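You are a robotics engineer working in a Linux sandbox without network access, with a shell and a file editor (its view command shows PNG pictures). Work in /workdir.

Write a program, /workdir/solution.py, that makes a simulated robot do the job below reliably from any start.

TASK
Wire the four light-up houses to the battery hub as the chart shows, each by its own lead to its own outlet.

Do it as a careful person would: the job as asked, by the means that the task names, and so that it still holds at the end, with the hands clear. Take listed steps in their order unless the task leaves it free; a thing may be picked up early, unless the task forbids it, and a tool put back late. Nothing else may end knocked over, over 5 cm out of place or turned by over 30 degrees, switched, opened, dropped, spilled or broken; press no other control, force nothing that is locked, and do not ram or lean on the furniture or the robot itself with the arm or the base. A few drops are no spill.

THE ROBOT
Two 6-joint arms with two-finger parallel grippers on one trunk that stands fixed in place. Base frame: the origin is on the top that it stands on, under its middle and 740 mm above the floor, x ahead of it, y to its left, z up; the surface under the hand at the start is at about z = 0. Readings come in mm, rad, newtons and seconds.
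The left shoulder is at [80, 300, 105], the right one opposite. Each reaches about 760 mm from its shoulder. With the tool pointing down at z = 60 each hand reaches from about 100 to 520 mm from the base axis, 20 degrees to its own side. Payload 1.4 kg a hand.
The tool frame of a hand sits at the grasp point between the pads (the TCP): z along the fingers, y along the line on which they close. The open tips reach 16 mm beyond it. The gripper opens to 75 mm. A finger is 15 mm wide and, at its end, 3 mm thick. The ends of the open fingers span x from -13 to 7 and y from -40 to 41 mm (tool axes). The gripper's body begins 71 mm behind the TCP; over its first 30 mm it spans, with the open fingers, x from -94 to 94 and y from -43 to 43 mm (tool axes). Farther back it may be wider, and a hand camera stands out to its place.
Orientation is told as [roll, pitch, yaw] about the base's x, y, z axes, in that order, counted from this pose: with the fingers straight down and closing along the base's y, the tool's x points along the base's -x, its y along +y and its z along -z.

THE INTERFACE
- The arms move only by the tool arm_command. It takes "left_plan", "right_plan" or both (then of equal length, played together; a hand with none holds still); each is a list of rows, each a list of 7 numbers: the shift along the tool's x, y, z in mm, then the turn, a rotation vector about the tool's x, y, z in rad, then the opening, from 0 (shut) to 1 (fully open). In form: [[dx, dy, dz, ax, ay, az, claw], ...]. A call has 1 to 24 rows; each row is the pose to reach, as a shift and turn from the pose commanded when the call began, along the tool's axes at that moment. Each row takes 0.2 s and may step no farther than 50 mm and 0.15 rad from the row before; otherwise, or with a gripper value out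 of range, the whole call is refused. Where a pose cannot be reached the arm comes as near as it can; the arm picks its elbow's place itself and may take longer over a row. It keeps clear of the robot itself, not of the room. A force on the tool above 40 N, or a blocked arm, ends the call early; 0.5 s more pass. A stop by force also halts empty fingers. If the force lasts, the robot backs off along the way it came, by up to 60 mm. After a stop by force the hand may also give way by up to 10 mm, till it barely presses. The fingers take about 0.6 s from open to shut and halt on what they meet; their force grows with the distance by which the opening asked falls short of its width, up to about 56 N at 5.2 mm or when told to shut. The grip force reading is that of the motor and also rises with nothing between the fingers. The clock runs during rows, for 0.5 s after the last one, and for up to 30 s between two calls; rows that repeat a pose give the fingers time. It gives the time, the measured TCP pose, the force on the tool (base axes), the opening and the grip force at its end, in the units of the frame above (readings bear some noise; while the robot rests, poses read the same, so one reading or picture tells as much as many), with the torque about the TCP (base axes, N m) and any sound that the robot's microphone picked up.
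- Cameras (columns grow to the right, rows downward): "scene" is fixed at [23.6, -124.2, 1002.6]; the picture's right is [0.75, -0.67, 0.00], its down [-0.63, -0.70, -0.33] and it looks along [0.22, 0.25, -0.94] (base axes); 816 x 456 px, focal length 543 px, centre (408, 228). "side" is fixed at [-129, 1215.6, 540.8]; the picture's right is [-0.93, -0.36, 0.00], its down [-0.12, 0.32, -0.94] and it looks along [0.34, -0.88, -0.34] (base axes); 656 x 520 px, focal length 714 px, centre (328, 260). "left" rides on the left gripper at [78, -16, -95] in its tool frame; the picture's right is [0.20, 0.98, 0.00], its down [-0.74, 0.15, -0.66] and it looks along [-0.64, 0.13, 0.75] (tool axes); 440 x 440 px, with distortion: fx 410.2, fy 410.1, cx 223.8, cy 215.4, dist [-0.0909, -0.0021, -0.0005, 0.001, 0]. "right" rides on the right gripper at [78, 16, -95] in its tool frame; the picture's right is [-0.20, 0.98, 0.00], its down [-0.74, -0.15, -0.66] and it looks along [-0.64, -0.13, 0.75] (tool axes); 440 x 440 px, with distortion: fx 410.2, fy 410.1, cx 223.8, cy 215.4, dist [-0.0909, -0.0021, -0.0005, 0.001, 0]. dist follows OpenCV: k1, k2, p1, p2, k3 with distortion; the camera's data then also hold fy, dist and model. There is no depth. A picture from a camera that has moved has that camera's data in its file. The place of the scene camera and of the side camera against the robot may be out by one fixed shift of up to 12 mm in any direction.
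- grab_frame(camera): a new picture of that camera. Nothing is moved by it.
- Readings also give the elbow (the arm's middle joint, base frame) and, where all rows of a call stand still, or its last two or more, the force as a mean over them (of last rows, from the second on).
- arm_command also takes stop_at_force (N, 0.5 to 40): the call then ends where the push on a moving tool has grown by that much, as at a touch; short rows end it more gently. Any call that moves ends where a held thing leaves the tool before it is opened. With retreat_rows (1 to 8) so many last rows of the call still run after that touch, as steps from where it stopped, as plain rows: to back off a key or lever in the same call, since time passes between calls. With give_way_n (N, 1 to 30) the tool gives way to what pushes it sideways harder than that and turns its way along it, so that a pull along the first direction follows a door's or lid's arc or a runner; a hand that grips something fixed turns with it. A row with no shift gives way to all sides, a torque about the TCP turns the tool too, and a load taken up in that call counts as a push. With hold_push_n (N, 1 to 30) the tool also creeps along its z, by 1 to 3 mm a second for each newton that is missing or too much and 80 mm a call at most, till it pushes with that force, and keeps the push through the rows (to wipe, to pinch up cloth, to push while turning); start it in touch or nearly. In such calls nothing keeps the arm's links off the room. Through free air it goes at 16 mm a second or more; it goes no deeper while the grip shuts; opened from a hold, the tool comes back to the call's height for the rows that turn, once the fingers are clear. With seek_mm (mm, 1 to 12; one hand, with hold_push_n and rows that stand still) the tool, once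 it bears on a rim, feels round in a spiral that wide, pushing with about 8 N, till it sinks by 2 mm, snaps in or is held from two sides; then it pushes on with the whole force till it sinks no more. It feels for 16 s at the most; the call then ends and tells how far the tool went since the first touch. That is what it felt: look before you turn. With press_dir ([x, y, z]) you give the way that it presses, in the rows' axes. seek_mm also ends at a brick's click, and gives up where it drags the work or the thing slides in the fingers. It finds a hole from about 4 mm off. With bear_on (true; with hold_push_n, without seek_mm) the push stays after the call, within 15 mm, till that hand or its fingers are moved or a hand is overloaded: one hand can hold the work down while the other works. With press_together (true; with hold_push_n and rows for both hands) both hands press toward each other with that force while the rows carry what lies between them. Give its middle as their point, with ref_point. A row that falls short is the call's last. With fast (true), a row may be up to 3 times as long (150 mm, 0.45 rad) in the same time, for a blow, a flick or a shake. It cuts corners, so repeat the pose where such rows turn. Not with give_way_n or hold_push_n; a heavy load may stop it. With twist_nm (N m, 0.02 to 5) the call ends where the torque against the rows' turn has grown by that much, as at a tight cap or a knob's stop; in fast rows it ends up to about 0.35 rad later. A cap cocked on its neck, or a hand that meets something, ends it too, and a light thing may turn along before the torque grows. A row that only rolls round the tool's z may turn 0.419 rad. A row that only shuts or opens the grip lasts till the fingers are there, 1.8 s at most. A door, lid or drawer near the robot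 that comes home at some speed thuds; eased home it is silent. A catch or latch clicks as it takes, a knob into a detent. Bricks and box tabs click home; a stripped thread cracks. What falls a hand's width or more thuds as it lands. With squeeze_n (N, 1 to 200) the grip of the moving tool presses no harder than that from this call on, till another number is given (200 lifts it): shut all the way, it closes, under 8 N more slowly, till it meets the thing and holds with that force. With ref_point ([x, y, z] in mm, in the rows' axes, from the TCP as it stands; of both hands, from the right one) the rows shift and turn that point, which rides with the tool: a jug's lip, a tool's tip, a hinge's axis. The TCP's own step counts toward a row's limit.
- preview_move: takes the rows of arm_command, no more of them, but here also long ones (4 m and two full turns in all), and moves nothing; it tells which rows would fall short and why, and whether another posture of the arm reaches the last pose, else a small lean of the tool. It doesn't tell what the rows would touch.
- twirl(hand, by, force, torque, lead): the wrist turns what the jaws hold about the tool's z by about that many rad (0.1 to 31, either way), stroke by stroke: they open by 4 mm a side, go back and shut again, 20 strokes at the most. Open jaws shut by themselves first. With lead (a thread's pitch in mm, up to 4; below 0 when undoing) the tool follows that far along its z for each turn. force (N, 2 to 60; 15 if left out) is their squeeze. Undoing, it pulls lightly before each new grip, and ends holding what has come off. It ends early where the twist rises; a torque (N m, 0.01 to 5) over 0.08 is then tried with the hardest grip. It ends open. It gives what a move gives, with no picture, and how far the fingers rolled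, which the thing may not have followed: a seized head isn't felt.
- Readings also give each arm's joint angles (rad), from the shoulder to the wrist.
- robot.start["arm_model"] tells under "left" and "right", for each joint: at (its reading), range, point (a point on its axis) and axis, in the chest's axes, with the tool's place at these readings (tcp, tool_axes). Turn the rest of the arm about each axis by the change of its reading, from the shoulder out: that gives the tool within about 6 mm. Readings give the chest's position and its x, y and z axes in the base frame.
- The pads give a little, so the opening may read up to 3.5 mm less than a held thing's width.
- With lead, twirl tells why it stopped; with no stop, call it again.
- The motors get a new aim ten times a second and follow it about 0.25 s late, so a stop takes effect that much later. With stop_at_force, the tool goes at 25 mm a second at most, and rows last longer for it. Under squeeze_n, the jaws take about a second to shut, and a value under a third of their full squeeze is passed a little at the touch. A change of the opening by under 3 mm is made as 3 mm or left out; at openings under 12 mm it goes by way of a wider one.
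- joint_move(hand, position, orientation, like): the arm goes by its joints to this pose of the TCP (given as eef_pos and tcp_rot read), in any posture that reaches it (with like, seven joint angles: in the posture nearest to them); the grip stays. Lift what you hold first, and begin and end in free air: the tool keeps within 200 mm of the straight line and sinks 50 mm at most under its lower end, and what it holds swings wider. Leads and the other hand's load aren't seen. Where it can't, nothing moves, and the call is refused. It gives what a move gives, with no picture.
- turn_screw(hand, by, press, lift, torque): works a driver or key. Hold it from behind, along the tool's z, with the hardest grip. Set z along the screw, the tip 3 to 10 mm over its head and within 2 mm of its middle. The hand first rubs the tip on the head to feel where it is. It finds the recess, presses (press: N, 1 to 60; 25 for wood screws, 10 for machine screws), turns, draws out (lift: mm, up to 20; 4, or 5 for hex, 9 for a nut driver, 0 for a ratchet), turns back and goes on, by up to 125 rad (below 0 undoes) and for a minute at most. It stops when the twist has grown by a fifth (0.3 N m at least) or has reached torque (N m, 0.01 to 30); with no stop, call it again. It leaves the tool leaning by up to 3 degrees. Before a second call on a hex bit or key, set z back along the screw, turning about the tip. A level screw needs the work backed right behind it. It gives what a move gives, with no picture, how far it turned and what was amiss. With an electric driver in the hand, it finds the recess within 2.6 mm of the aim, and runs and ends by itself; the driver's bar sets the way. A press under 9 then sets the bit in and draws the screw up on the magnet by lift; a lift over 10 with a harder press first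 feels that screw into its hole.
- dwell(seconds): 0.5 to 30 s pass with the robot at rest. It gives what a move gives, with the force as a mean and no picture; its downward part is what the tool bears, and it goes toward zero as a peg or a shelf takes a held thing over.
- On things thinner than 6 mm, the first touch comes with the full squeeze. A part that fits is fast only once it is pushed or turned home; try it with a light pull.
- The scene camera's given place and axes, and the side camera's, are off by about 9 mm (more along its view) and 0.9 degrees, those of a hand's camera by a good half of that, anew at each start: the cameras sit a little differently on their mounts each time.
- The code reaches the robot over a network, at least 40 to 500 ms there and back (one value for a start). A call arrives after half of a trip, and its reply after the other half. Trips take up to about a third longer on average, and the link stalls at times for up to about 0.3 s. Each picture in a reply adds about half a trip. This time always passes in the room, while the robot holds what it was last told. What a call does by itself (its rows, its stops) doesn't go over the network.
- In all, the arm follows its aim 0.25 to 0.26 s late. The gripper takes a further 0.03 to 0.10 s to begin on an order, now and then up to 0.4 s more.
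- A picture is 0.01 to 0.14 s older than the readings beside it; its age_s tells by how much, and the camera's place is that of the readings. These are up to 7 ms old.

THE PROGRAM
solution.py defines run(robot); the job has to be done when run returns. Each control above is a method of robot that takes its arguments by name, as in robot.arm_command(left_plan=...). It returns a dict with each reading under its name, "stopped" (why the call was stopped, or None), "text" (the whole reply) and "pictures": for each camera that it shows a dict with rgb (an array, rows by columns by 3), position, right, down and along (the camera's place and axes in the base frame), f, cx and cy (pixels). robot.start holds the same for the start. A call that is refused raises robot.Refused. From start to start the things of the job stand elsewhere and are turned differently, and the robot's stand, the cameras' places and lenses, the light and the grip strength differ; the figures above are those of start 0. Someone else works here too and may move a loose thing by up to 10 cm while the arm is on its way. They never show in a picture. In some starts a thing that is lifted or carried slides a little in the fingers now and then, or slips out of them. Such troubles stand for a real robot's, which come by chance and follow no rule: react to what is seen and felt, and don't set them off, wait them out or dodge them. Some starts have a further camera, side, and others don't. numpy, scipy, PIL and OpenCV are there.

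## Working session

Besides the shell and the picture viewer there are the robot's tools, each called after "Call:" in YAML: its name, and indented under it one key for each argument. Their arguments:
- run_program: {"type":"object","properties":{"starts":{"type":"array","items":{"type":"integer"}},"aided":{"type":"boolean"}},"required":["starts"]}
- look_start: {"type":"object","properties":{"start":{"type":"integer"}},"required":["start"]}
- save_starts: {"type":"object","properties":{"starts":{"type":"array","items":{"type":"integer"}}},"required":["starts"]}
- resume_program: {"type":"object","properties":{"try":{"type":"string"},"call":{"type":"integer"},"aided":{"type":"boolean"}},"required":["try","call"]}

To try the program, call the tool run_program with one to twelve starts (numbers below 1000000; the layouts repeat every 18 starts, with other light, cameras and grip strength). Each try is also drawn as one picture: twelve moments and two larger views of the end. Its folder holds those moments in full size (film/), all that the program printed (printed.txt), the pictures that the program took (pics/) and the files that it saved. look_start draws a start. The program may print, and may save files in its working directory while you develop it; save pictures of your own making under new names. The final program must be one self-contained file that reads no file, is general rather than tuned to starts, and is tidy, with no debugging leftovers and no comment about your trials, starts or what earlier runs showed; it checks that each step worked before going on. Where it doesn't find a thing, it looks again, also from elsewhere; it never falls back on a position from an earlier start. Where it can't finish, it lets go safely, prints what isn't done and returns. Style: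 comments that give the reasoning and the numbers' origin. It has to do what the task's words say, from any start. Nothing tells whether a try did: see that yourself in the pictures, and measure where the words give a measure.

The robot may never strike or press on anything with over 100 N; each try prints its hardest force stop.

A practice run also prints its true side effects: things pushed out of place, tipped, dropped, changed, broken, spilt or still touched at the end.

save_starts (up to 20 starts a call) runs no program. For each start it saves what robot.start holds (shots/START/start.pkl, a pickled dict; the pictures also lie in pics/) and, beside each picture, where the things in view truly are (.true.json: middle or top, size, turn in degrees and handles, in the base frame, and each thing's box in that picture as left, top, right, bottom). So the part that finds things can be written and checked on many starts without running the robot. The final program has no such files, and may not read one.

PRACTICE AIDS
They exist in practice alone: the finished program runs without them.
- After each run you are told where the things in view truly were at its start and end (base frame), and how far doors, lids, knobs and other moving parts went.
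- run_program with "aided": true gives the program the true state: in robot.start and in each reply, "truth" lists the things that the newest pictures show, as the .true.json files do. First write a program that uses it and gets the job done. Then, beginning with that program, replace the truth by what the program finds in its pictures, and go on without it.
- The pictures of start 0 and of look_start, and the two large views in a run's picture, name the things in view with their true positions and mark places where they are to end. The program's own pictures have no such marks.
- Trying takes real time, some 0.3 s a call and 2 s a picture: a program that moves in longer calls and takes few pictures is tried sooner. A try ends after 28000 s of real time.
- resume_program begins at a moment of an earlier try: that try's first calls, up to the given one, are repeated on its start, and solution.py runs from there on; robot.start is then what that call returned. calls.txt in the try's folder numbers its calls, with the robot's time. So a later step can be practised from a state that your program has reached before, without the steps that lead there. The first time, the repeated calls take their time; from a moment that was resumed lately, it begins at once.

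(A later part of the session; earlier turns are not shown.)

```bash
cd /workdir && cat parts/b_view* parts/c_shapes*
```

```text
# ---------------------------------------------------------------- pictures

def sample(image, uv):
    """The image's values at the pixel places uv (any shape, last axis 2)."""
    uv = np.asarray(uv, np.float32)
    grid = uv.reshape(-1, uv.shape[-2] if uv.ndim > 1 else 1, 2)
    out = cv2.remap(image, grid[..., 0], grid[..., 1], cv2.INTER_LINEAR,
                    borderMode=cv2.BORDER_CONSTANT, borderValue=0)
    return out.reshape(uv.shape[:-1] + image.shape[2:])


def ramp(value, low, high):
    return np.clip((value - low) / (high - low), 0, 1)


def camera_pose(picture):
    u, _, v = np.linalg.svd(np.array([picture[k] for k in ("right", "down", "along")], float))
    return Pose(picture["position"], (u @ v).T)


class View:
    """One picture with its camera; colours are told against the green table,
    which takes out each camera's brightness and colour cast."""

    def __init__(self, picture, pose=None):
        self.pose = pose or camera_pose(picture)
        self.f = np.array([picture["f"], picture.get("fy", picture["f"])], float)
        self.c = np.array([picture["cx"], picture["cy"]], float) - 0.5
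        self.dist = np.array(picture.get("dist", np.zeros(5)), float)
        self.rgb = np.asarray(picture["rgb"], np.float32)[..., :3]
        self.free = np.zeros(self.rgb.shape[:2], np.float32)    # 0 where hidden
        self.free[2:-2, 2:-2] = 1
        log = np.log(cv2.GaussianBlur(self.rgb, (0, 0), 0.8) + 4)
        red, blue, light = log[..., 0] - log[..., 1], log[..., 2] - log[..., 1], log[..., 1]
        # The table is the commonest mid-bright colour that lacks red.
        table = (red > -0.3) & (red < -0.045) & (abs(blue + 0.04) < 0.13) & (light > 4.1)
        table &= cv2.resize(self.on_level(np.moveaxis(np.mgrid[:table.shape[1]:20, :table.shape[0]:20], 0, -1), 0)[..., 0].T,
                            table.shape[::-1]) < 500
        if table.sum() > 500:
            tone = [np.median(v[table]) for v in (red, blue, light)]
        else:
            tone = [-0.1, -0.04, 4.8]
        self.red, self.blue, self.light = red - tone[0], blue - tone[1], light - tone[2]
        self.rgb = self.rgb * np.float32(125 / np.exp(tone[2]))
        self.maps, self.slopes = {}, None

    def project(self, points):
        local = (np.asarray(points, float) - self.pose.p) @ self.pose.R
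        depth = np.maximum(local[..., 2], 1)
        x, y = local[..., 0] / depth, local[..., 1] / depth
        k1, k2, p1, p2, k3 = self.dist
        r = np.minimum(x * x + y * y, 1.5)
        gain = 1 + r * (k1 + r * (k2 + r * k3))
        return np.stack([x * gain + 2 * p1 * x * y + p2 * (r + 2 * x * x),
                         y * gain + 2 * p2 * x * y + p1 * (r + 2 * y * y)], -1) * self.f + self.c

    def ray(self, uv):
        lens = np.array([[self.f[0], 0, self.c[0]], [0, self.f[1], self.c[1]], [0, 0, 1]])
        flat = cv2.undistortPoints(np.asarray(uv, float).reshape(-1, 1, 2), lens, self.dist)[:, 0]
        return (np.c_[flat, np.ones(len(flat))] @ self.pose.R.T).reshape(np.shape(uv)[:-1] + (3,))

    def on_level(self, uv, z):
        """Where the rays through uv meet the height z."""
        ray = self.ray(uv)
        return self.pose.p + ray * (z - self.pose.p[2]) / np.minimum(ray[..., 2:], -0.02)

    def scale(self, point):
        """Pixels per mm at a point."""
        return self.f[0] / max((point - self.pose.p) @ self.pose.R[:, 2], 1)

    def sees(self, points):
        return sample(self.free, self.project(points)) > 0.9

    def hiding(self, parts, margin):
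        """This view without what lies behind these convex parts."""
        view = copy.copy(self)
        view.free, view.slopes = self.free.copy(), None
        for part in parts:
            hull = cv2.convexHull(np.clip(self.project(part), -3000, 3000).round().astype(np.int32))
            cv2.fillConvexPoly(view.free, hull, 0)
            cv2.polylines(view.free, [hull], True, 0, 2 * margin)
        return view

    def strands(self, colour):
        """The likeness for cords. The table may look white in the hand's shadow, but
        a white cord is lighter than what lies round it."""
        if colour != "white":
            return self.likeness(colour)
        if "strands" not in self.maps:
            self.maps["strands"] = self.likeness(colour) * ramp(self.light - cv2.blur(self.light, (41, 41)), 0.03, 0.15)
        return self.maps["strands"]

    def likeness(self, colour):
        """0 to 1 for each pixel. In logs against the table, (red, blue) is about
        (1.2, -0.1) for red, (0.35, -1.3) for yellow, (-0.4, 0.6) for blue and
        (0.15, 0) for white, in light and in shade."""
        if colour not in self.maps:
            red, blue, light = self.red, self.blue, self.light
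            if colour == "red":
                like = ramp(red, 0.4, 0.8) * ramp(blue, -0.9, -0.6)
            elif colour == "yellow":
                like = ramp(blue, -0.4, -0.8) * ramp(red, 0.9, 0.7)
            elif colour == "blue":
                like = ramp(blue, 0.18, 0.4) * ramp(red, 0.05, -0.1)
            else:
                like = (ramp(red + 0.12 * np.clip(light, 0, 1), 0.04, 0.11) * ramp(red, 0.42, 0.3)
                        * ramp(abs(blue), 0.28, 0.17) * ramp(light, -0.6, -0.35))
            self.maps[colour] = like.astype(np.float32)
        return self.maps[colour]


# ---------------------------------------------------------------- fitting a shape to edges
# A shape gives, for a view and a pose, groups of (points in its own frame,
# their normals in the picture, a scorer). A scorer rates each step of the
# profiles that run along the normals, half a pixel apart.

def slope(profile, order=1):
    return gaussian_filter1d(profile, 1.4, axis=1, order=order, mode="nearest") * 2 ** order


def contrast(view, uv):
    return np.linalg.norm(slope(sample(view.rgb, uv)), axis=2) / 1.7


def darker(view, uv):
    change = slope(sample(view.rgb, uv))
    return np.linalg.norm(change, axis=2) / 1.7 * (change @ [1, 0.5, 0.5] < 0)


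def thin_line(view, uv):
    return np.maximum(-slope(sample(view.rgb, uv).mean(axis=2), 2), 0)


def leaving(colour):
    """Scores edges at which this colour ends."""
    def scorer(view, uv):
        like = sample(view.likeness(colour), uv)
        drop = -gaussian_filter1d(like, 3.0, axis=1, order=1, mode="nearest") * 7.5
        return contrast(view, uv) * ramp(drop, 0.05, 0.6)
    return scorer


def bounding(colour):
    """Scores any edge, but rather one that has this colour on its inner side:
    in the hand's shadow a plug may lose its colour."""
    def scorer(view, uv):
        like = sample(view.likeness(colour), uv)
        inner, outer = (like[:, np.clip(np.arange(like.shape[1]) + k, 0, like.shape[1] - 1)] for k in (-5, 5))
        return contrast(view, uv) * (0.4 + 0.3 * inner + 0.5 * ramp(inner - outer, 0, 0.6))
    return scorer


class Lines:
    """Printed or moulded edges: segments (from, to, a direction to the dark side)."""

    def __init__(self, segments, scorer=darker, gap=1.5):
        rows = []
        for a, b, dark in segments:
            a, b = np.array(a, float), np.array(b, float)
            count = max(1, round(norm(b - a) / gap))
            rows += [(a + (b - a) * (k + 0.5) / count, (b - a) / norm(b - a), dark) for k in range(count)]
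        self.points, self.along, self.dark = (np.array(v, float) for v in zip(*rows))
        self.scorer = scorer

    def __call__(self, view, pose):
        uv, ahead, aside = (view.project(pose.at(self.points + 0.2 * v)) for v in (0, self.along, self.dark))
        normal = (ahead - uv)[:, ::-1] * [1, -1]
        normal /= np.linalg.norm(normal, axis=1, keepdims=True) + 1e-9
        normal *= np.sign(((aside - uv) * normal).sum(axis=1, keepdims=True))
        return self.points, normal, self.scorer


def loop(corners, facing):
    """The segments of a closed outline, light inside if it runs anticlockwise
    as seen from the side that it faces."""
    corners = np.asarray(corners, float)
    return [(a, b, np.cross(b - a, facing) / norm(b - a)) for a, b in zip(corners, np.roll(corners, -1, axis=0))]


def silhouette(view, pose, part, gap=2.5, behind=()):
    """Points and normals along the outline of a convex part, without those
    that fall on the parts named in behind."""
    def hull(vertices):
        uv = view.project(pose.at(vertices)).astype(np.float32)
        order = cv2.convexHull(uv, returnPoints=False)[:, 0]
        order = np.r_[order, order[0]]
        return uv[order].astype(float), vertices[order]

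    def normals(uv):
        normal = np.diff(uv, axis=0)[:, ::-1] * [1, -1]
        return normal / (np.linalg.norm(normal, axis=1, keepdims=True) + 1e-9)

    uv, vertices = hull(part)
    length = np.r_[0, np.cumsum(np.linalg.norm(np.diff(uv, axis=0), axis=1) + 1e-9)]
    steps = np.arange(length[-1] * 1e-4, length[-1], max(gap, length[-1] / 400))
    side = np.searchsorted(length, steps) - 1
    share = ((steps - length[side]) / np.diff(length)[side])[:, None]
    points = vertices[side] + share * (vertices[side + 1] - vertices[side])
    places = uv[side] + share * (uv[side + 1] - uv[side])
    keep = np.ones(len(steps), bool)
    for other in behind:
        rim = hull(other)[0]
        out = normals(rim)
        keep &= (places @ out.T - (rim[:-1] * out).sum(axis=1)).max(axis=1) > 1.5
    return points[keep], normals(uv)[side][keep]


def find_edges(view, groups, pose, reach):
    """For each visible point of a shape: the best edge within reach pixels."""
    steps = np.arange(-reach - 3, reach + 3.1, 0.5)
    found = []
    for number, (points, normal, scorer) in enumerate(groups):
        uv = view.project(pose.at(points))
        seen = sample(view.free, uv) > 0.9 if len(uv) else np.zeros(0, bool)
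        if not seen.any():
            continue
        points, normal, uv = points[seen], normal[seen], uv[seen]
        path = uv[:, None] + steps[:, None] * normal[:, None]
        beside = 0.6 * normal[:, None, ::-1] * [1, -1]
        score = (scorer(view, path + beside) + scorer(view, path - beside)) / 2
        peak = (score >= np.roll(score, 1, 1)) & (score >= np.roll(score, -1, 1)) & (abs(steps) <= reach)
        rating = np.sqrt(score) * peak * sample(view.free, path) * np.exp(-0.5 * (steps / reach) ** 2)
        rows, best = np.arange(len(uv)), rating.argmax(axis=1).clip(1, len(steps) - 2)
        a, b, c = (score[rows, best + k] for k in (-1, 0, 1))
        offset = steps[best] + 0.5 * np.clip((a - c) / (2 * (a - 2 * b + c) - 1e-9), -1, 1)
        # Grain makes slopes of up to 2 grey levels a pixel.
        trust = ramp(b, 1.5, 5) * (rating[rows, best] > 0)
        found.append((points, normal, uv + offset[:, None] * normal, trust, np.full(len(uv), number)))
    return [np.concatenate(v) for v in zip(*found)] if found else None


class Fit:
    """A fitted pose. count: visible points; support: the share of them that lie
    on an edge; shares: the same for each group; spread: the pose's covariance."""

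    def __init__(self, pose, count=0, support=0.0, shares=None, spread=None):
        self.pose, self.count, self.support = pose, count, support
        self.shares, self.spread = shares or {}, spread


def spread_of(errors, axes=np.eye(3)):
    """The covariance of a pose with these standard errors (3 shifts, 3 turns)."""
    frame = np.kron(np.eye(2), axes)
    return frame @ np.diag(np.square(errors)) @ frame.T


def fit_shape(view, shape, guess, spread, reaches=(6, 4, 3, 2, 2), begin=None):
    """Robust least squares on the edges, weighed against a guess and its spread."""
    prior = np.linalg.inv(spread)
    pose = begin or guess
    for reach in reaches:
        found = find_edges(view, shape(view, pose), pose, reach)
        if found is None:
            return Fit(guess)
        points, normal, target, trust, group = found
        for _ in range(4):
            world = pose.at(points)
            uv = view.project(world)
            miss = ((uv - target) * normal).sum(axis=1)
            gain = np.stack([((view.project(world + 0.1 * e) - uv) * normal).sum(axis=1) / 0.1
                             for e in (X, Y, Z)], axis=1)
            gain = np.c_[gain, np.cross(world - pose.p, gain)]
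            # Neighbouring points err alike, so each counts as if 0.7 px off.
            weight = trust / (1 + (miss / (0.3 * reach)) ** 2) / 0.7 ** 2
            info = gain.T @ (gain * weight[:, None]) + prior
            astray = np.r_[pose.p - guess.p, rotvec(pose.R @ guess.R.T)]
            step = -np.linalg.solve(info, gain.T @ (weight * miss) + prior @ astray)
            pose = Pose(pose.p + step[:3], rot(step[3:]) @ pose.R)
    good = trust * (abs(miss) < 1.0)
    shares = {int(g): float(good[group == g].mean()) for g in np.unique(group)}
    return Fit(pose, len(good), float(good.mean()), shares, np.linalg.inv(info))


def slide(view, shape, pose, radius, step=2):
    """Slides a shape's light-to-dark edges over the picture by up to radius
    pixels. Gives the best score and the shift in pixels."""
    if view.slopes is None:
        grey = cv2.GaussianBlur(np.log(view.rgb @ np.float32([0.6, 0.3, 0.1]) + 25), (0, 0), 1.3)
        dx, dy = cv2.Sobel(grey, -1, 1, 0) / 8, cv2.Sobel(grey, -1, 0, 1) / 8
        size = np.hypot(dx, dy) + 1e-6
        layers = []
        for angle in np.arange(12) * np.pi / 6:
            agree = ramp(-(dx * np.cos(angle) + dy * np.sin(angle)) / size, 0.6, 0.9)
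            layer = (ramp(size, 0.008, 0.04) * agree * view.free).astype(np.float32)
            layers.append(np.pad(cv2.GaussianBlur(cv2.dilate(layer, np.ones((3, 3))), (0, 0), 1.0), 1))
        view.slopes = np.array(layers)
    layers = view.slopes
    groups = [g for g in shape(view, pose) if g[2] is not thin_line]
    points, normal = (np.concatenate([g[k] for g in groups]) for k in (0, 1))
    every = max(1, len(points) // 150)
    uv = view.project(pose.at(points[::every])).round().astype(int) + 1
    layer = np.round(np.arctan2(normal[::every, 1], normal[::every, 0]) * 6 / np.pi).astype(int) % 12
    shifts = np.arange(-radius, radius + 1, step)
    cols = np.clip(uv[:, 0, None] + shifts, 0, layers.shape[2] - 1)
    rows = np.clip(uv[:, 1, None] + shifts, 0, layers.shape[1] - 1)
    score = layers[layer[:, None, None], rows[:, :, None], cols[:, None, :]].mean(axis=0)
    row, col = np.unravel_index(score.argmax(), score.shape)
    return float(score[row, col]), np.array([shifts[col], shifts[row]], float)


# ---------------------------------------------------------------- the things' shapes
# All sizes were measured in hand-camera pictures, scaled by the plug's 15 mm.

def box(low, high):
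    return np.array(list(itertools.product(*zip(low, high))), float)


def circle(centre, radius, count=16):
    """Round the x axis, anticlockwise as seen from -x."""
    angle = np.arange(count) * 2 * np.pi / count
    return np.c_[np.zeros(count), -np.cos(angle), np.sin(angle)] * radius + centre


def rounded_box(half, radius):
    ways = np.array([w for w in itertools.product(range(4), repeat=3) if max(w) == 3], float)
    ways /= np.linalg.norm(ways, axis=1, keepdims=True)
    return np.vstack([signs * (np.array(half) - radius + radius * ways) for signs in box([-1] * 3, [1] * 3)])


# A plug's frame lies in the middle of its body, x along the pin.
PLUG_HALF, PLUG_FRONT, PIN_TIP = 7.5, 14.0, 23.0
CORD_LENGTH = 470.0
# How far the pin is in. Its detent is met at 3 mm and gives way at 5.6 at the latest.
PIN_LENGTH, PIN_ENTERED, PIN_HOME = PIN_TIP - PLUG_FRONT, 1.8, 7.3
PLUG_BODY = rounded_box((PLUG_FRONT, PLUG_HALF, PLUG_HALF), 3.1)
PLUG_PIN = np.vstack([circle(X * PLUG_FRONT, 2.6), circle(X * (PIN_TIP - 1.3), 2.6), circle(X * (PIN_TIP - 0.3), 2)])
PLUG_BOOT = np.vstack([circle(-X * PLUG_FRONT, 4.0), circle(-X * 23, 2.7)])
BODY, BOOT, PIN = range(3)


def plug_shape(colour, edge=leaving):
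    def shape(view, pose):
        boot, normal = silhouette(view, pose, PLUG_BOOT, 2, [PLUG_BODY])
        flank = boot[:, 0] > -22.5      # the cord goes on from the boot's end
        return [(*silhouette(view, pose, PLUG_BODY, 2.5, [PLUG_BOOT, PLUG_PIN]), edge(colour)),
                (boot[flank], normal[flank], edge(colour)),
                (*silhouette(view, pose, PLUG_PIN, 1.5, [PLUG_BODY]), contrast)]
    return shape


def seated_shape(colour):
    """A plug in its socket; a plinth or the hub lies behind most of its outline."""
    def shape(view, pose):
        boot, normal = silhouette(view, pose, PLUG_BOOT, 2, [PLUG_BODY])
        flank = boot[:, 0] > -22.5
        return [(*silhouette(view, pose, PLUG_BODY, 2, [PLUG_BOOT]), bounding(colour)),
                (boot[flank], normal[flank], bounding(colour))]
    return shape


def held_shape(colour, tool):
    """The outline of a plug's body between the fingers, but for what the finger
    on the camera's side hides."""
    def shape(view, pose):
        finger = min((tool.at(tip) for tip in finger_parts(14)[:2]), key=lambda tip: norm(tip[0] - view.pose.p))
        return [(*silhouette(view, pose, PLUG_BODY, 1.5, [PLUG_BOOT, pose.inv().at(finger)]), bounding(colour))]
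    return shape


def finger_parts(width):
    """Both fingers in the tool's frame, each as a tip and a root: flat on the
    camera's side, wedge-shaped ahead and outside."""
    knee = [(7, 1, -11), (7, 7.6, -11), (-28.4, 0.8, -11), (-28.4, 3, -11)]
    tip = [(7, -0.1, 16), (7, 2.9, 16), (-2.8, -0.1, 16), (-10.7, 0.1, 10.8)]
    root = [(7, 22.8, -47.4), (1.8, 27.8, -54.7), (1.8, 2.7, -54.7), (-60, 1.7, -50), (-60, 8, -50)]
    return [(np.array(part + knee) + Y * width / 2) * [1, side, 1] for part in (tip, root) for side in (-1, 1)]


FINGER_RAILS = box((-50, -100, -80), (8, 100, -66))


def strung(corners, gap=9):
    """Points along a line through these corners."""
    corners = np.array(corners, float)
    return np.vstack([np.linspace(a, b, int(norm(b - a) / gap) + 2) for a, b in zip(corners, corners[1:])])


def hand_points(mount, width):
    """Points on the edges of a hand, in its tool frame: the fingers with the
    beak that stands out ahead of them, the body, the wrist and the camera."""
    finger = strung([(-10, 5, -11), (-45, 28, -55), (-94, 28, -55), (-94, 0, -52), (-70, 8, -44), (-47, 5, -33),
                     (-10.7, 1, 10.8), (-2.8, 0, 16), (7, 2.9, 16), (7, 7.6, -11), (7, 22.8, -47), (2, 28, -55),
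                     (-45, 28, -55)]) + Y * width / 2
    body = strung([(8, 0, -71), (8, 43, -71), (-94, 43, -71), (-94, 0, -71), (-80, 35, -130), (-140, 35, -130),
                   (-140, 35, -200), (-90, 45, -270), (-10, 45, -270), (-12, 35, -85)], 15)
    camera = np.vstack([mount.at(box((-13, -13, -26), (13, 13, 0))), strung([mount.p - 12 * Z, (-12, 0, -110)], 15)])
    return np.vstack([finger, finger * [1, -1, 1], body, body * [1, -1, 1], camera])


def finger_shape(width):
    parts = finger_parts(width)

    def shape(view, pose):
        groups = []
        for k, part in enumerate(parts):
            points, normal = silhouette(view, pose, part, 2, [parts[(k + 2) % 4]])
            groups.append((points[points[:, 2] > -32], -normal[points[:, 2] > -32], darker))
        return groups
    return shape


# The digits printed on the hub and the chart, 100 high: x, y of their outlines.
DIGITS = {
    1: [[36, 0, 36, 15, 13, 15, 13, 100, -5, 100, -30, 84, -30, 68, -6, 83, -6, 15, -31, 15, -31, 0]],
    2: [[35, 0, 35, 16, -12, 16, -4, 26, 23, 50, 31, 63, 33, 71, 32, 82, 29, 89, 21, 96, 9, 101, -10, 101,
         -21, 96, -29, 89, -35, 73, -14, 72, -10, 82, 0, 86, 10, 82, 13, 71, 7, 60, -19, 36, -31, 22,
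         -35, 14, -35, 0]],
    3: [[29, 9, 35, 23, 34, 34, 27, 46, 11, 51, 23, 56, 30, 64, 33, 75, 30, 86, 24, 94, 13, 100, -6, 101,
         -18, 98, -30, 89, -35, 74, -15, 73, -12, 81, -5, 85, 3, 85, 9, 82, 12, 74, 11, 67, 5, 60, -11, 59,
         -11, 43, 1, 42, 10, 39, 14, 33, 14, 25, 9, 17, 0, 15, -12, 18, -17, 29, -37, 27, -35, 19, -29, 8,
         -15, 0, 5, -1, 23, 4]],
    4: [[26, 20, 40, 20, 40, 35, 26, 35, 26, 100, 4, 100, -38, 35, -38, 20, 7, 20, 7, 0, 26, 0],
        [7, 35, -22, 35, 8, 82]],
}


def digit_outlines(digit, foot, up):
    """A digit that stands on foot and reads from -x; up is as long as it is high."""
    outlines = [np.reshape(outline, (-1, 2)) / 100 for outline in DIGITS[digit]]
    return [foot - np.outer(o[:, 0], Y * norm(up)) + np.outer(o[:, 1], up) for o in outlines]


def digit_edges(digit, foot, up):
    return [s for o in digit_outlines(digit, foot, up) for s in loop(o, np.cross(-Y, up) / norm(up))]


# The frames of the hub and the houses lie on the table under the middle of the
# face with the sockets; x points into that face.
SOCKET_Z, FIXTURE_TOP = 32.0, 50.0
OUTLET_GAP, HUB_HALF, HUB_DEPTH = 40.0, 84.0, 68.0
PLINTH_HALF, PLINTH_DEPTH = 42.0, 84.0
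FRONT_X, FRONT_HALF, EAVES_Z, RIDGE_Z = 49.8, 35.0, 112.0, 147.0


def outlet(number):
    return np.array([0, (2.5 - number) * OUTLET_GAP, SOCKET_Z])


HUB_LINES = [
    Lines([s for n in DIGITS for s in digit_edges(n, outlet(n) + [0, 0.3, -28.4], Z * 13.6)]),
    Lines([s for n in DIGITS for s in digit_edges(n, outlet(n) + [4.3, 0.1, 18], X * 28.9)], gap=3),
    Lines([s for n in DIGITS for s in loop(circle(outlet(n), 3.55, 24), -X)], thin_line)]


def hub_shape(view, pose):
    """The small digits, the large ones on top and the outlets' rings."""
    return [lines(view, pose) for lines in HUB_LINES]


def on_front(*corners):
    return [(FRONT_X, y, z) for y, z in corners]


PLINTH = box((0, -PLINTH_HALF, 1.5), (PLINTH_DEPTH, PLINTH_HALF, FIXTURE_TOP - 0.15))
HOUSE_LINES = [
    Lines(loop(circle(Z * SOCKET_Z, 3.3, 24)[::-1], -X), gap=0.8),
    Lines([(*on_front((-FRONT_HALF, 49.85), (FRONT_HALF, 49.85)), Z)], gap=2.5),
    Lines(loop(on_front((-7.7, 50), (7.7, 50), (7.7, 83.1), (-7.7, 83.1)), -X)[1:]
          + loop(on_front((7.4, 102), (-7.4, 102), (-7.4, 116.6), (7.4, 116.6)), -X), gap=2.5)]


def house_shape(view, pose):
    """The socket, the foot of the house's front, its door and window, and the plinth."""
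    points, normal = silhouette(view, pose, PLINTH, 4)
    near = points[:, 0] < 30     # farther back, neighbours and the chart lie behind it
    return [lines(view, pose) for lines in HOUSE_LINES] + [(points[near], normal[near], darker)]


# The chart's frame lies in its lowest number's square, x into the card, z up
# along it. The card leans back by 0.5 rad, about 210 mm behind the hub's face.
CHART_ROWS = np.outer(np.arange(4), Z * 50.0)
# The fields of a row: their middle's y and z, and their half sizes.
CHART_SQUARE, CHART_BAR = (0, 0, 24.8, 19.8), (107.1, -11.8, 73.9, 6.3)
CHART_NAME, CHART_ICON = (280, 0, 65, 19), (369, -7, 13, 12.5)


def patch(centre, y, z, half_y, half_z, count=2):
    """A grid of points over an upright rectangle."""
    return np.array([(0, y + a * half_y, z + b * half_z) for a in np.linspace(-1, 1, count)
                     for b in np.linspace(-1, 1, count)]) + centre


CHART_LINES = [Lines([s for row in CHART_ROWS for s in loop(patch(row, *field)[[0, 2, 3, 1]], -X)], gap=gap)
               for field, gap in ((CHART_SQUARE, 4), (CHART_BAR, 10))]
CHART_DIGITS = {n: Lines(digit_edges(n, Z * -16.3, Z * 33)) for n in DIGITS}


def chart_shape(view, pose):
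    """The dark squares with the outlets' numbers and the bars in the leads' colours."""
    return [lines(view, pose) for lines in CHART_LINES]
```

```bash
cd /workdir && cat parts/d_find* dev/x_debug.py dev/fake.py dev/brief.sh dev/build.py dev/resume.sh dev/x_resume.py
```

```text
# ---------------------------------------------------------------- finding things

COLOURS = ("red", "yellow", "blue", "white")


def find_camera(picture, mount, width):
    """Where a hand's camera truly sits on the tool, from the fingers' outline.
    It may be 20 mm off along its view and 15 mm (44 px) across."""
    view, stated, shape = View(picture), mount.inv(), finger_shape(width)
    view.pose = Pose()
    tries = []
    for depth in range(-24, 25, 4):
        pose = stated.moved(stated.p / norm(stated.p) * depth)
        score, shift = slide(view, shape, pose, 48)
        tries.append((score, pose.moved(np.r_[shift, 0] / view.scale(pose.p))))
    tries.sort(key=lambda t: -t[0])
    doubt = spread_of([4, 4, 8, 0.007, 0.007, 0.007])
    best = max((fit_shape(view, shape, stated, doubt, (8, 6, 4, 3, 2, 2), pose) for _, pose in tries[:3]),
               key=lambda fit: fit.support)
    return best.pose.inv() if best.support > 0.65 else None


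def search(view, shape, guesses, turns=(-0.07, 0, 0.07)):
    """Fits of a shape from guesses that may be 50 px off across the view, a
    tenth along it, and turned; one for each place, the best first."""
    tries = []
    for guess, nearer, turn in itertools.product(guesses, (-0.07, 0, 0.07), turns):
        pose = Pose(guess.p + nearer * (view.pose.p - guess.p), rot(Z * turn) @ guess.R)
        score, shift = slide(view, shape, pose, 50)
        tries.append((score, pose.moved(view.pose.R[:, :2] @ shift / view.scale(pose.p))))
    fits, begun = [], []
    for score, pose in sorted(tries, key=lambda t: -t[0]):
        spot = view.project(pose.p)
        if score > 0.15 and len(begun) < 9 and sum(norm(spot - other) < 25 for other in begun) < 3:
            begun.append(spot)
            fits.append(fit_shape(view, shape, pose, spread_of([20, 20, 20, 0.06, 0.06, 0.1]), (10, 8, 6, 4, 3, 2, 2)))
    fits.sort(key=lambda fit: -fit.support * min(fit.count, 150))
    return [fit for k, fit in enumerate(fits) if all(norm(fit.pose.p - f.pose.p) > 50 for f in fits[:k])]


def plug_score(view, colour, pose, shifts):
    """For each shift in pixels, how well the colour fills a plug at this pose:
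    1 if it lies all inside the outline and along the cord, and nowhere round."""
    like, step = view.likeness(colour), 1.5 * view.scale(pose.p)
    groups = plug_shape(colour)(view, pose)
    points, normal = (np.concatenate([g[k] for g in groups[:PIN]]) for k in (0, 1))
    uv = view.project(pose.at(points))
    ends = view.project(pose.at(np.outer([-20, -24, -28, -32, 20, 24, 28, 32], X)))
    inside = np.vstack([uv - step * normal, np.repeat(ends[:4], 2, axis=0)]) + shifts[:, None]
    outside = np.vstack([uv + step * normal, np.repeat(ends[4:], 2, axis=0)]) + shifts[:, None]
    seen = sample(view.free, inside) * sample(view.free, outside)
    # What is hidden counts as a poor match.
    return (seen * (sample(like, inside) - sample(like, outside)) + 0.25 * (1 - seen)).mean(axis=1)


def cord_end(view, colour, pose):
    """From -1 to 1: how much more of the colour shows behind a plug at this pose,
    where its boot and cord belong, than ahead of it."""
    along = np.r_[-31:-16:2.0, 17:32:2.0]
    uv = view.project(pose.at(np.outer(along, X)))
    body = cv2.convexHull(view.project(pose.at(PLUG_BODY)).astype(np.float32))
    seen = np.array([cv2.pointPolygonTest(body, tuple(p), True) < -2 for p in uv.tolist()])
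    if colour != "white":       # the nearer of pin and boot shows against the body too
        seen |= (abs(along) < PIN_TIP) & (along * pose.inv().at(view.pose.p)[0] > 0)
    like = sample(view.likeness(colour), uv)
    return float(np.mean(seen * sample(view.free, uv) * np.sign(along) * (1 - 2 * like)))


def find_plugs(view, colour):
    """The plugs of this colour that lie on the table, as fits."""
    mask = (view.likeness(colour) * view.free > 0.5).astype(np.uint8)
    thick = cv2.GaussianBlur(cv2.distanceTransform(cv2.morphologyEx(mask, cv2.MORPH_CLOSE, np.ones((3, 3))),
                                                   cv2.DIST_L2, 5), (0, 0), 1.5)
    rows, cols = np.nonzero((thick >= cv2.dilate(thick, np.ones((7, 7)))) & (thick > 3))
    grid = np.array(list(itertools.product(range(-6, 7, 2), repeat=2)), float)
    fits, tried = [], []
    for k in np.argsort(-thick[rows, cols]):
        uv = np.array([cols[k], rows[k]], float)
        place = view.on_level(uv, PLUG_HALF)
        scale = view.scale(place)
        # A cord is 1.8 mm thick from its middle, a plug 7.5 to 11.
        if (scale < 0.9 or not 3.5 < thick[rows[k], cols[k]] / scale < 14 or place[0] > 560
                or any(norm(place - other) < 12 for other in tried)):
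            continue
        tried.append(place)
        tries = []
        for heading in np.arange(24) * np.pi / 12:
            scores = plug_score(view, colour, level(place, heading), grid * scale)
            tries.append((scores.max(), level(view.on_level(uv + grid[scores.argmax()] * scale, PLUG_HALF), heading)))
        tries.sort(key=lambda t: -t[0])
        if tries[0][0] < 0.35:
            continue
        best = max((fit_plug(view, colour, pose) for _, pose in tries[:4]), key=lambda fit: fit.rating)
        # The body is alike at both ends, so weigh the plug against its reverse.
        pair = [best, fit_plug(view, colour, best.pose @ level((0, 0, 0), np.pi))]
        merits = [fit.rating + 0.3 * cord_end(view, colour, fit.pose) for fit in pair]
        best = pair[np.argmax(merits)]
        best.reverse, best.sureness = pair[np.argmin(merits)].pose, min(np.ptp(merits), 0.25)
        if best.rating > 0.5 and all(norm(best.pose.p - f.pose.p) > 12 for f in fits):
            fits.append(best)
    return fits


def fit_plug(view, colour, guess):
    """A plug that lies on the table, or on a cord, about at this pose."""
    scale = view.scale(guess.p)
    reach = max(3, round(2.5 * scale))
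    flat, doubt = level([*guess.p[:2], PLUG_HALF], guess.heading), spread_of([12, 12, 4, 0.05, 0.05, 0.2])
    fit = fit_shape(view, plug_shape(colour), flat, doubt, (reach, reach, 3, 2, 2), guess)
    if scale > 2:       # from close by, glossy faces show their true edges beyond the colour
        fit = fit_shape(view, plug_shape(colour, bounding), flat, doubt, (3, 2, 2), fit.pose)
    fit.rating = (fit.support + plug_score(view, colour, fit.pose, np.zeros((1, 2)))[0]) / 2
    return fit


def crossings(view, colour, pose):
    """The places along a plug at which other leads' cords lie across its body."""
    def shown(y):
        uv = view.project(pose.at(along[:, None] * X + [0, y, PLUG_HALF + 1.5]))
        like = sum(sample(view.likeness(c), uv) for c in COLOURS if c != colour) * sample(view.free, uv)
        return along[(like > 0.6) & (abs(along) < PLUG_FRONT + abs(y))]

    along = np.arange(-24, 25, 1.0)
    over = shown(0)
    if len(over) < 2:       # a cord is 3.6 mm thick
        return along[:0]
    # Beside the plug, cords that lie farther off on the table show too.
    return np.r_[over, [x for y in (-10, 10) for x in shown(y) if abs(over - x).min() < 10]]


def hanging_cords(view, colour, plug):
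    """The other leads whose cords hang on the held plug. Such a cord hides the plug or
    the fingers' ends, while the cords on the table are hidden by them."""
    stub = np.vstack([circle(-X * 22, 2.2), circle(-X * 33, 2.2)])
    fingers = [view.tool.at(part) for part in finger_parts(14)]
    parts = [plug.at(part) for part in (PLUG_BODY, PLUG_BOOT, stub)] + fingers[:2]
    covered = cv2.erode(view.whole.free - view.whole.hiding(parts, 0).free, np.ones((5, 5)))
    beside = view.whole.hiding([np.vstack(parts + fingers)], 4).free

    def hangs(other):
        mask = cv2.morphologyEx(np.uint8(view.strands(other) > 0.7), cv2.MORPH_OPEN, np.ones((6, 6)))
        if other == "white":        # gloss looks white too, but does not run on beside the hand
            count, pieces = cv2.connectedComponents(mask)
            mask = np.isin(pieces, [k for k in range(1, count) if beside[pieces == k].sum() > 100])
        return (mask * covered).sum() > 50      # a cord is 12 px thick there; less may show past the outline

    return {other for other in COLOURS if other != colour and hangs(other)}


CORD_Z, CORD_STEP = 3.0, 6.0


def on_cord(view, colour, pose, reach, swing):
    """The pose on a cord, x along it, that lies within reach mm beside this one and
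    is turned by swing at most; and how plainly the cord shows there, from 0 to 1."""
    aside, turn = (v.ravel() for v in np.meshgrid(np.arange(-reach, reach + 0.1, 0.8), np.arange(-swing, swing + 0.01, 0.1)))
    # Rows of probes along a cord that is 3.6 mm thick: three on it, two beside it.
    probes = np.arange(-7.5, 8, 1.5)[:, None] + 1j * np.array([0, -1.2, 1.2, -4.5, 4.5])
    probes = 1j * aside[:, None, None] + np.exp(1j * turn)[:, None, None] * probes
    uv = view.project(pose.at(np.stack([probes.real, probes.imag, 0 * probes.real], axis=-1)))
    scores = sample(view.strands(colour) * view.free, uv).mean(axis=1) @ [0.4, 0.3, 0.3, -0.4, -0.4]
    best = (scores - 0.02 * abs(aside) - 0.3 * abs(turn) * (swing < 3)).argmax()
    return pose @ level(Y * aside[best], turn[best]), float(scores[best])


def trace_cord(view, colour, start, swing=0.6):
    """Poses along a cord from this one on, and whether it goes on out of sight.
    Where it hangs in the air, they lie where it shows against the table."""
    here, ahead = view.on_level(view.project(start.at([0 * X, X])), CORD_Z)
    pose, score = on_cord(view, colour, level(here, np.arctan2(*(ahead - here)[1::-1])), 12, swing)
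    path, gap = [], 0
    # Other cords may hide it for some steps.
    while gap < 5 and len(path) < CORD_LENGTH / CORD_STEP:
        gap = 0 if score > 0.3 else gap + 1
        path.append(pose)
        pose = pose @ Pose(X * CORD_STEP)
        if view.scale(pose.p) < 1 or not view.sees(pose.at(box((0, -3, 0), (7, 3, 0)))).all():
            return path[:len(path) - gap], True
        found, score = on_cord(view, colour, pose, 2.4 + 0.8 * gap, 0.6)
        pose = found if score > 0.3 else pose
    return path[:len(path) - gap], False
import pickle,time
np.set_printoptions(suppress=True,precision=2,linewidth=250)
LOG=open('log.txt','w');CLOCK=[0.0];NV=[0];VF=open('views.pkl','wb')
def log(*a,when=True):
    if when:
        s=' '.join(str(x) for x in a).replace('array','').replace('np.float64','').replace('np.int64','')
        for _ in range(4): s=s.replace('  ]',']').replace('[ ','[').replace(',  ',', ').replace('., ',',').replace('.]',']').replace('([','[').replace('])',']')
        LOG.write(f"{CLOCK[0]:5.0f} v{NV[0]-1:<3} {s}\n");LOG.flush()
def show(p): return f"{p.p.round(1)} {np.degrees(rotvec(p.R)).round(1)}"
_look,_take=Arm.look,Arm.take
def look(self):
    v=_look(self);NV[0]+=1
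    pickle.dump((f"{NV[0]-1} {self.side[0]} t{CLOCK[0]:.0f}",v.rgb.clip(0,255).astype(np.uint8),v.pose.p,v.pose.R,v.tool.p,v.tool.R,v.f,v.c,v.dist,float(self.width)),VF);VF.flush()
    return v
def take(self,r):
    CLOCK[0]=r['clock'];_take(self,r)
Arm.look,Arm.take=look,take
exec(open('/workdir/dev/lib.py').read())
exec(open('/workdir/dev/layouts.py').read().split('\n',1)[1].split("if __name__")[0])
class FakeRobot:
    def __init__(s,n): s.start=pickle.load(open(f'/workdir/shots/{n}/start.pkl','rb'))
HUBY={0:100,2:50,11:50,14:290}
def fake_job(n):
    job=Job(FakeRobot(n));room=job.room;hy=HUBY.get(n,0)
    room.hub=Fixture(hub_shape);room.hub.pose=Pose([425,hy,0])
    for c,dy,num in (('red',200,4),('white',300,3),('yellow',400,1),('blue',-210,2)):
        h=Fixture(house_shape);h.pose=Pose([425,hy+dy,0]);room.houses.append(h)
        room.sockets+=[Socket(f'outlet {num}',room.hub,outlet(num),c),Socket('its house',h,Z*SOCKET_Z,c)]
    room.span=(hy-325,hy+515)
    T=layout(n)
    for t in T:
        if t['name'].endswith('plug'):
            c=t['name'].split()[0];L=[l for l in T if l['name']==c+' lead']
            if not L: continue
            K=np.array(L[0]['corners']);p=np.array(t['centre']);k=K[np.linalg.norm(K-p,axis=1).argmin()];d=p-k
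            if norm(d)>30: d=p-np.array(L[0]['centre'])
            if all(norm(q.pose.p-p)>5 for q in room.plugs): room.plugs.append(Plug(c,level([p[0],p[1],7.5],np.arctan2(d[1],d[0]))))
    for l in T:
        if l['name'].endswith('lead'):
            K=np.array(l['corners']);pts=strung(np.vstack([K,K[:1]]),3)
            room.cords[l['name'].split()[0]][np.linalg.norm(room.cells[:,None,:2]-pts[:,:2],axis=2).min(axis=1)<4]=1
    return job
#!/bin/bash
# brief.sh run [from-time [to-time]]
awk -v a=${2:-0} -v b=${3:-99999} '$1>=a && $1<=b' runs/$1/log.txt | grep -e CHOOSE -e SETBACK -e inspect -e 'lay at' -e 'pushed [^3]' -e 'pushed 3[^0]' -e NOTE -e follow | sed 's/turned False //; s/lean 0 //; s/open 34 //; s/shift 0.0 //; s/tilt 0.5 //; s/  */ /g' | cut -c1-130 | uniq -f2
import glob,sys,re
s=''.join(open(f).read() for f in sorted(glob.glob('/workdir/parts/*.py')))
if len(sys.argv)==1: s=''.join(l for l in s.splitlines(True) if not re.match(r'\s*log\(',l) and '# DEBUG' not in l)
for f in sys.argv[1:]: s+='\n\n'+open(f).read()
open('/workdir/solution.py','w').write(s.rstrip()+'\n')
compile(s,'solution.py','exec')
#!/bin/bash
cd /workdir; python3 dev/build.py dev/x_debug.py dev/x_resume.py "$@"
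MODEL={'arm_model': {'left': {'at': [0.00925, 0.43424, 0.0, 1.36031, 1.35804, 1.55334, 0.01833], 'range': [[-2.58309, 3.01942], [-1.53589, 2.05949], [0.0, 0.0], [0.03491, 3.05433], [-1.53589, 1.53589], [0.03491, 3.10669], [-2.05949, 2.05949]], 'point': [[60.0, 300.0, -40.9], [80.0, 299.8, 0.0], [80.0, 299.8, 0.0], [191.1, 298.8, 239.5], [443.3, 296.4, 243.7], [481.9, 296.1, 169.2], [442.0, 295.8, 134.4]], 'axis': [[0.0, 0.0, -1.0], [0.0093, 1.0, 0.0], [0.0, 0.0, 0.0], [0.0093, 1.0, 0.0], [0.0093, 1.0, 0.0], [0.9999, -0.0093, -0.011], [0.0112, 0.0173, 0.9998]], 'slides': [False, False, False, False, False, False, False], 'tcp': [396.6, 293.2, 3.9], 'tool_axes': [[-0.9999, -0.0091, 0.0113], [-0.0093, 0.9998, -0.0172], [-0.0112, -0.0173, -0.9998]]}, 'right': {'at': [0.0103, 0.45187, 0.0, 1.28788, 1.4193, 1.55701, 0.01658], 'range': [[-2.58309, 3.01942], [-1.53589, 2.05949], [0.0, 0.0], [0.03491, 3.05433], [-1.53589, 1.53589], [0.03491, 3.10669], [-2.05949, 2.05949]], 'point': [[60.0, -300.0, -40.9], [80.0, -299.8, 0.0], [80.0, -299.8, 0.0], [195.3, -298.6, 237.5], [446.8, -296.0, 255.5], [485.1, -295.6, 180.8], [445.0, -295.6, 146.2]], 'axis': [[0.0, 0.0, 1.0], [-0.0103, 0.9999, 0.0], [0.0, 0.0, 0.0], [-0.0103, 0.9999, 0.0], [-0.0103, 0.9999, 0.0], [-0.9998, -0.0103, 0.0173], [-0.0175, 0.0136, -0.9998]], 'slides': [False, False, False, False, False, False, False], 'tcp': [398.7, -293.5, 16.0], 'tool_axes': [[-0.9998, 0.0062, 0.0175], [0.0065, 0.9999, 0.0135], [-0.0175, 0.0136, -0.9998]]}}}
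HUBY=0
class Proxy:
    def __init__(s,r):
        s.r=r;st=dict(r.arm_command(left_plan=[[0,0,0,0,0,0,1]]*5,right_plan=[[0,0,0,0,0,0,1]]*5))
        st['pictures']={c:r.grab_frame(camera=c)['pictures'][c] for c in ('left','right')}
        st['arm_model']=r.start.get('arm_model') or MODEL['arm_model'];s.start=st
        print('model given' if 'arm_model' in r.start else 'model borrowed')
    def __getattr__(s,k): return getattr(s.r,k)
def run(robot):
    job=Job(Proxy(robot))
    try:
        for arm in job.hands.arms: arm.move(arm.pose.moved([-40,0,30]))
        room,hands=job.room,job.hands
        room.hub=Fixture(hub_shape);room.hub.pose=Pose([425,HUBY,0]);room.span=(HUBY-325,HUBY+515)
        for c,dy,num in (('red',200,4),('white',300,3),('yellow',400,1),('blue',-210,2)):
            h=Fixture(house_shape);h.pose=Pose([425,HUBY+dy,0]);room.houses.append(h)
            room.sockets+=[Socket(f'outlet {num}',room.hub,outlet(num),c),Socket('its house',h,Z*SOCKET_Z,c)]
        for s in room.sockets: s.filled=True
        hands.park(hands.arms[1]);hands.busy=hands.arms[0]
        for a,fs in ((0,[2,1,0,4,4]),(1,[3,4,4])):
            for k,f in enumerate(fs):
                f=room.fixtures[f];v=hands.look_at(f.pose.at(Z*32),245,(.15,.3,.45),(-.5+a)*(k==len(fs)-1),above=.12,arms=[hands.arms[a]])
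                fits=search(v.hiding([(f.pose@s.home).at(PLUG_BODY) for s in room.sockets if s.fixture is f],12),f.shape,[f.pose.moved(Y*y) for y in (-15,0,15)])
                log('NOTE seed',[(x.pose.p.round(),round(x.support,2),x.count) for x in fits])
                if fits and fits[0].support>.45: hands.calibration.learn(v,f,fits[0])
        for f in job.room.fixtures: job.check_fixture(f,0)
        job.room.plugs=[p for p in job.room.plugs if job.room.open_sockets(p.colour) and job.room.before_row(p.pose.p)>40]
        job.wire()
    except Trouble as t: print('gave up',t)
    job.finish()
```

```bash
cd /workdir && bash dev/brief.sh 027_start16 | tail -90; cat runs/027_start16/printed.txt | tail -20; ls runs/027_start16 runs/027_start16/film
```

```text
 947 v250 lay at [180. 100. 7.5] -69
 962 v252 CHOOSE blue [178. 102. 10] -77 left tilt 0.1 None 5.0
 976 v260 lay at [180. 60. 7.5] -69
 984 v262 CHOOSE blue [182. 61. 10] -77 left outlet 2 4.9
 1034 v282 inspect blue outlet 2 [0.4 -0.3 0.4] [-0.6 0.1 -0.1] support 1.0 85 inside 1.0
 1034 v282 NOTE no grip [[199,359, 9], -142)]
 1038 v283 follow blue 0 [223. 378. 9] False
 1038 v283 SETBACK no hand can get at the blue cord
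 1038 v283 NOTE no grip [[199,359, 9], -142)]
 1039 v284 follow blue 0 [223. 378. 9] False
 1039 v284 SETBACK no hand can get at the blue cord
 1039 v284 NOTE no grip [[199,359, 9], -142)]
 1041 v285 follow blue 0 [223. 378. 9] False
 1041 v285 SETBACK no hand can get at the blue cord
 1041 v285 NOTE no grip [[199,359, 9], -142)]
 1042 v286 follow blue 0 [223. 378. 9] False
 1042 v286 SETBACK no hand can get at the blue cord
 1044 v287 follow blue 0 [223. 378. 9] False
 1044 v287 SETBACK no hand can get at the blue cord
 1044 v287 NOTE no grip [[199,359, 9], -142)]
 1045 v288 follow blue 0 [223. 378. 9] False
 1045 v288 SETBACK no hand can get at the blue cord
 1045 v288 NOTE no grip [[199,359, 9], -142)]
 1046 v289 follow blue 0 [223. 378. 9] False
 1046 v289 SETBACK no hand can get at the blue cord
 1046 v289 NOTE no grip [[199,359, 9], -142)]
 1048 v290 follow blue 0 [223. 378. 9] False
 1048 v290 SETBACK no hand can get at the blue cord
 1048 v290 NOTE no grip [[199,359, 9], -142)]
 1049 v291 follow blue 0 [223. 378. 9] False
 1049 v291 SETBACK no hand can get at the blue cord
 1049 v291 NOTE orders [('rb', 0.0), ('br', 1.0)]
 1049 v291 CHOOSE red [233. -221. 7] -64 right outlet 4 2.2
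 1094 v304 inspect red outlet 4 [0.1 0.1 0.3] [0.5 0.3 0. ] support 1.0 96 inside 1.0
 1094 v304 CHOOSE red [202. 3. 14] 167 right None 4.5
 1105 v305 SETBACK the red plug is no longer where it was
 1105 v305 CHOOSE red [165. 17. 9] -126 left its house 2.5
 1124 v306 NOTE cords [10. 11] landing -5
 1169 v323 inspect red its house [1. 0. -0.7] [0.3 0. 0.9] support 0.91 86 inside 1.0
 1169 v323 NOTE orders [('b', 0.0)]
 1169 v323 NOTE no grip [[199,359, 9], -142)]
 1172 v324 follow blue 0 [223. 378. 9] False
 1172 v324 SETBACK no hand can get at the blue cord
 1172 v324 NOTE no grip [[199,359, 9], -142)]
 1174 v325 follow blue 0 [223. 378. 9] False
 1174 v325 SETBACK no hand can get at the blue cord
 1174 v325 NOTE no grip [[199,359, 9], -142)]
 1175 v326 follow blue 0 [223. 378. 9] False
 1175 v326 SETBACK no hand can get at the blue cord
 1175 v326 NOTE no grip [[199,359, 9], -142)]
 1177 v327 follow blue 0 [223. 378. 9] False
 1177 v327 SETBACK no hand can get at the blue cord
 1178 v328 follow blue 0 [223. 378. 9] False
 1178 v328 SETBACK no hand can get at the blue cord
 1178 v328 NOTE no grip [[199,359, 9], -142)]
 1179 v329 follow blue 0 [223. 378. 9] False
 1179 v329 SETBACK no hand can get at the blue cord
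 1179 v329 NOTE no grip [[199,359, 9], -142)]
 1181 v330 follow blue 0 [223. 378. 9] False
 1181 v330 SETBACK no hand can get at the blue cord
 1181 v330 NOTE no grip [[199,359, 9], -142)]
 1182 v331 follow blue 0 [223. 378. 9] False
 1182 v331 SETBACK no hand can get at the blue cord
 1182 v331 NOTE no grip [[199,359, 9], -142)]
 1184 v332 follow blue 0 [223. 378. 9] False
 1184 v332 SETBACK no hand can get at the blue cord
 1184 v332 NOTE orders [('b', 0.0)]
 1184 v332 NOTE no grip [[199,359, 9], -142)]
 1185 v333 follow blue 0 [223. 378. 9] False
 1185 v333 SETBACK no hand can get at the blue cord
 1185 v333 NOTE no grip [[199,359, 9], -142)]
 1186 v334 follow blue 0 [223. 378. 9] False
 1186 v334 SETBACK no hand can get at the blue cord
 1186 v334 NOTE no grip [[199,359, 9], -142)]
 1188 v335 follow blue 0 [223. 378. 9] False
 1188 v335 SETBACK no hand can get at the blue cord
 1188 v335 NOTE no grip [[199,359, 9], -142)]
 1189 v336 follow blue 0 [223. 378. 9] False
 1189 v336 SETBACK no hand can get at the blue cord
 1190 v337 follow blue 0 [223. 378. 9] False
 1190 v337 SETBACK no hand can get at the blue cord
 1190 v337 NOTE no grip [[199,359, 9], -142)]
 1192 v338 follow blue 0 [223. 378. 9] False
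 1192 v338 SETBACK no hand can get at the blue cord
 1192 v338 NOTE no grip [[199,359, 9], -142)]
 1193 v339 follow blue 0 [223. 378. 9] False
 1193 v339 SETBACK no hand can get at the blue cord
 1193 v339 NOTE no grip [[199,359, 9], -142)]
 1195 v340 follow blue 0 [223. 378. 9] False
 1195 v340 SETBACK no hand can get at the blue cord
setback: no hand can get at the blue cord
setback: the red plug is no longer where it was
setback: no hand can get at the blue cord
setback: no hand can get at the blue cord
setback: no hand can get at the blue cord
setback: no hand can get at the blue cord
setback: no hand can get at the blue cord
setback: no hand can get at the blue cord
setback: no hand can get at the blue cord
setback: no hand can get at the blue cord
setback: no hand can get at the blue cord
setback: no hand can get at the blue cord
setback: no hand can get at the blue cord
setback: no hand can get at the blue cord
setback: no hand can get at the blue cord
setback: no hand can get at the blue cord
setback: no hand can get at the blue cord
setback: no hand can get at the blue cord
setback: no hand can get at the blue cord
not done: blue lead to its house
runs/027_start16:
calls.txt
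film
film.png
log.txt
pics
printed.txt
solution.py
views.pkl

runs/027_start16/film:
00_0s.png
01_43s.png
02_94s.png
03_151s.png
04_210s.png
05_295s.png
06_413s.png
07_571s.png
08_748s.png
09_922s.png
10_1079s.png
11_1197s.png
```

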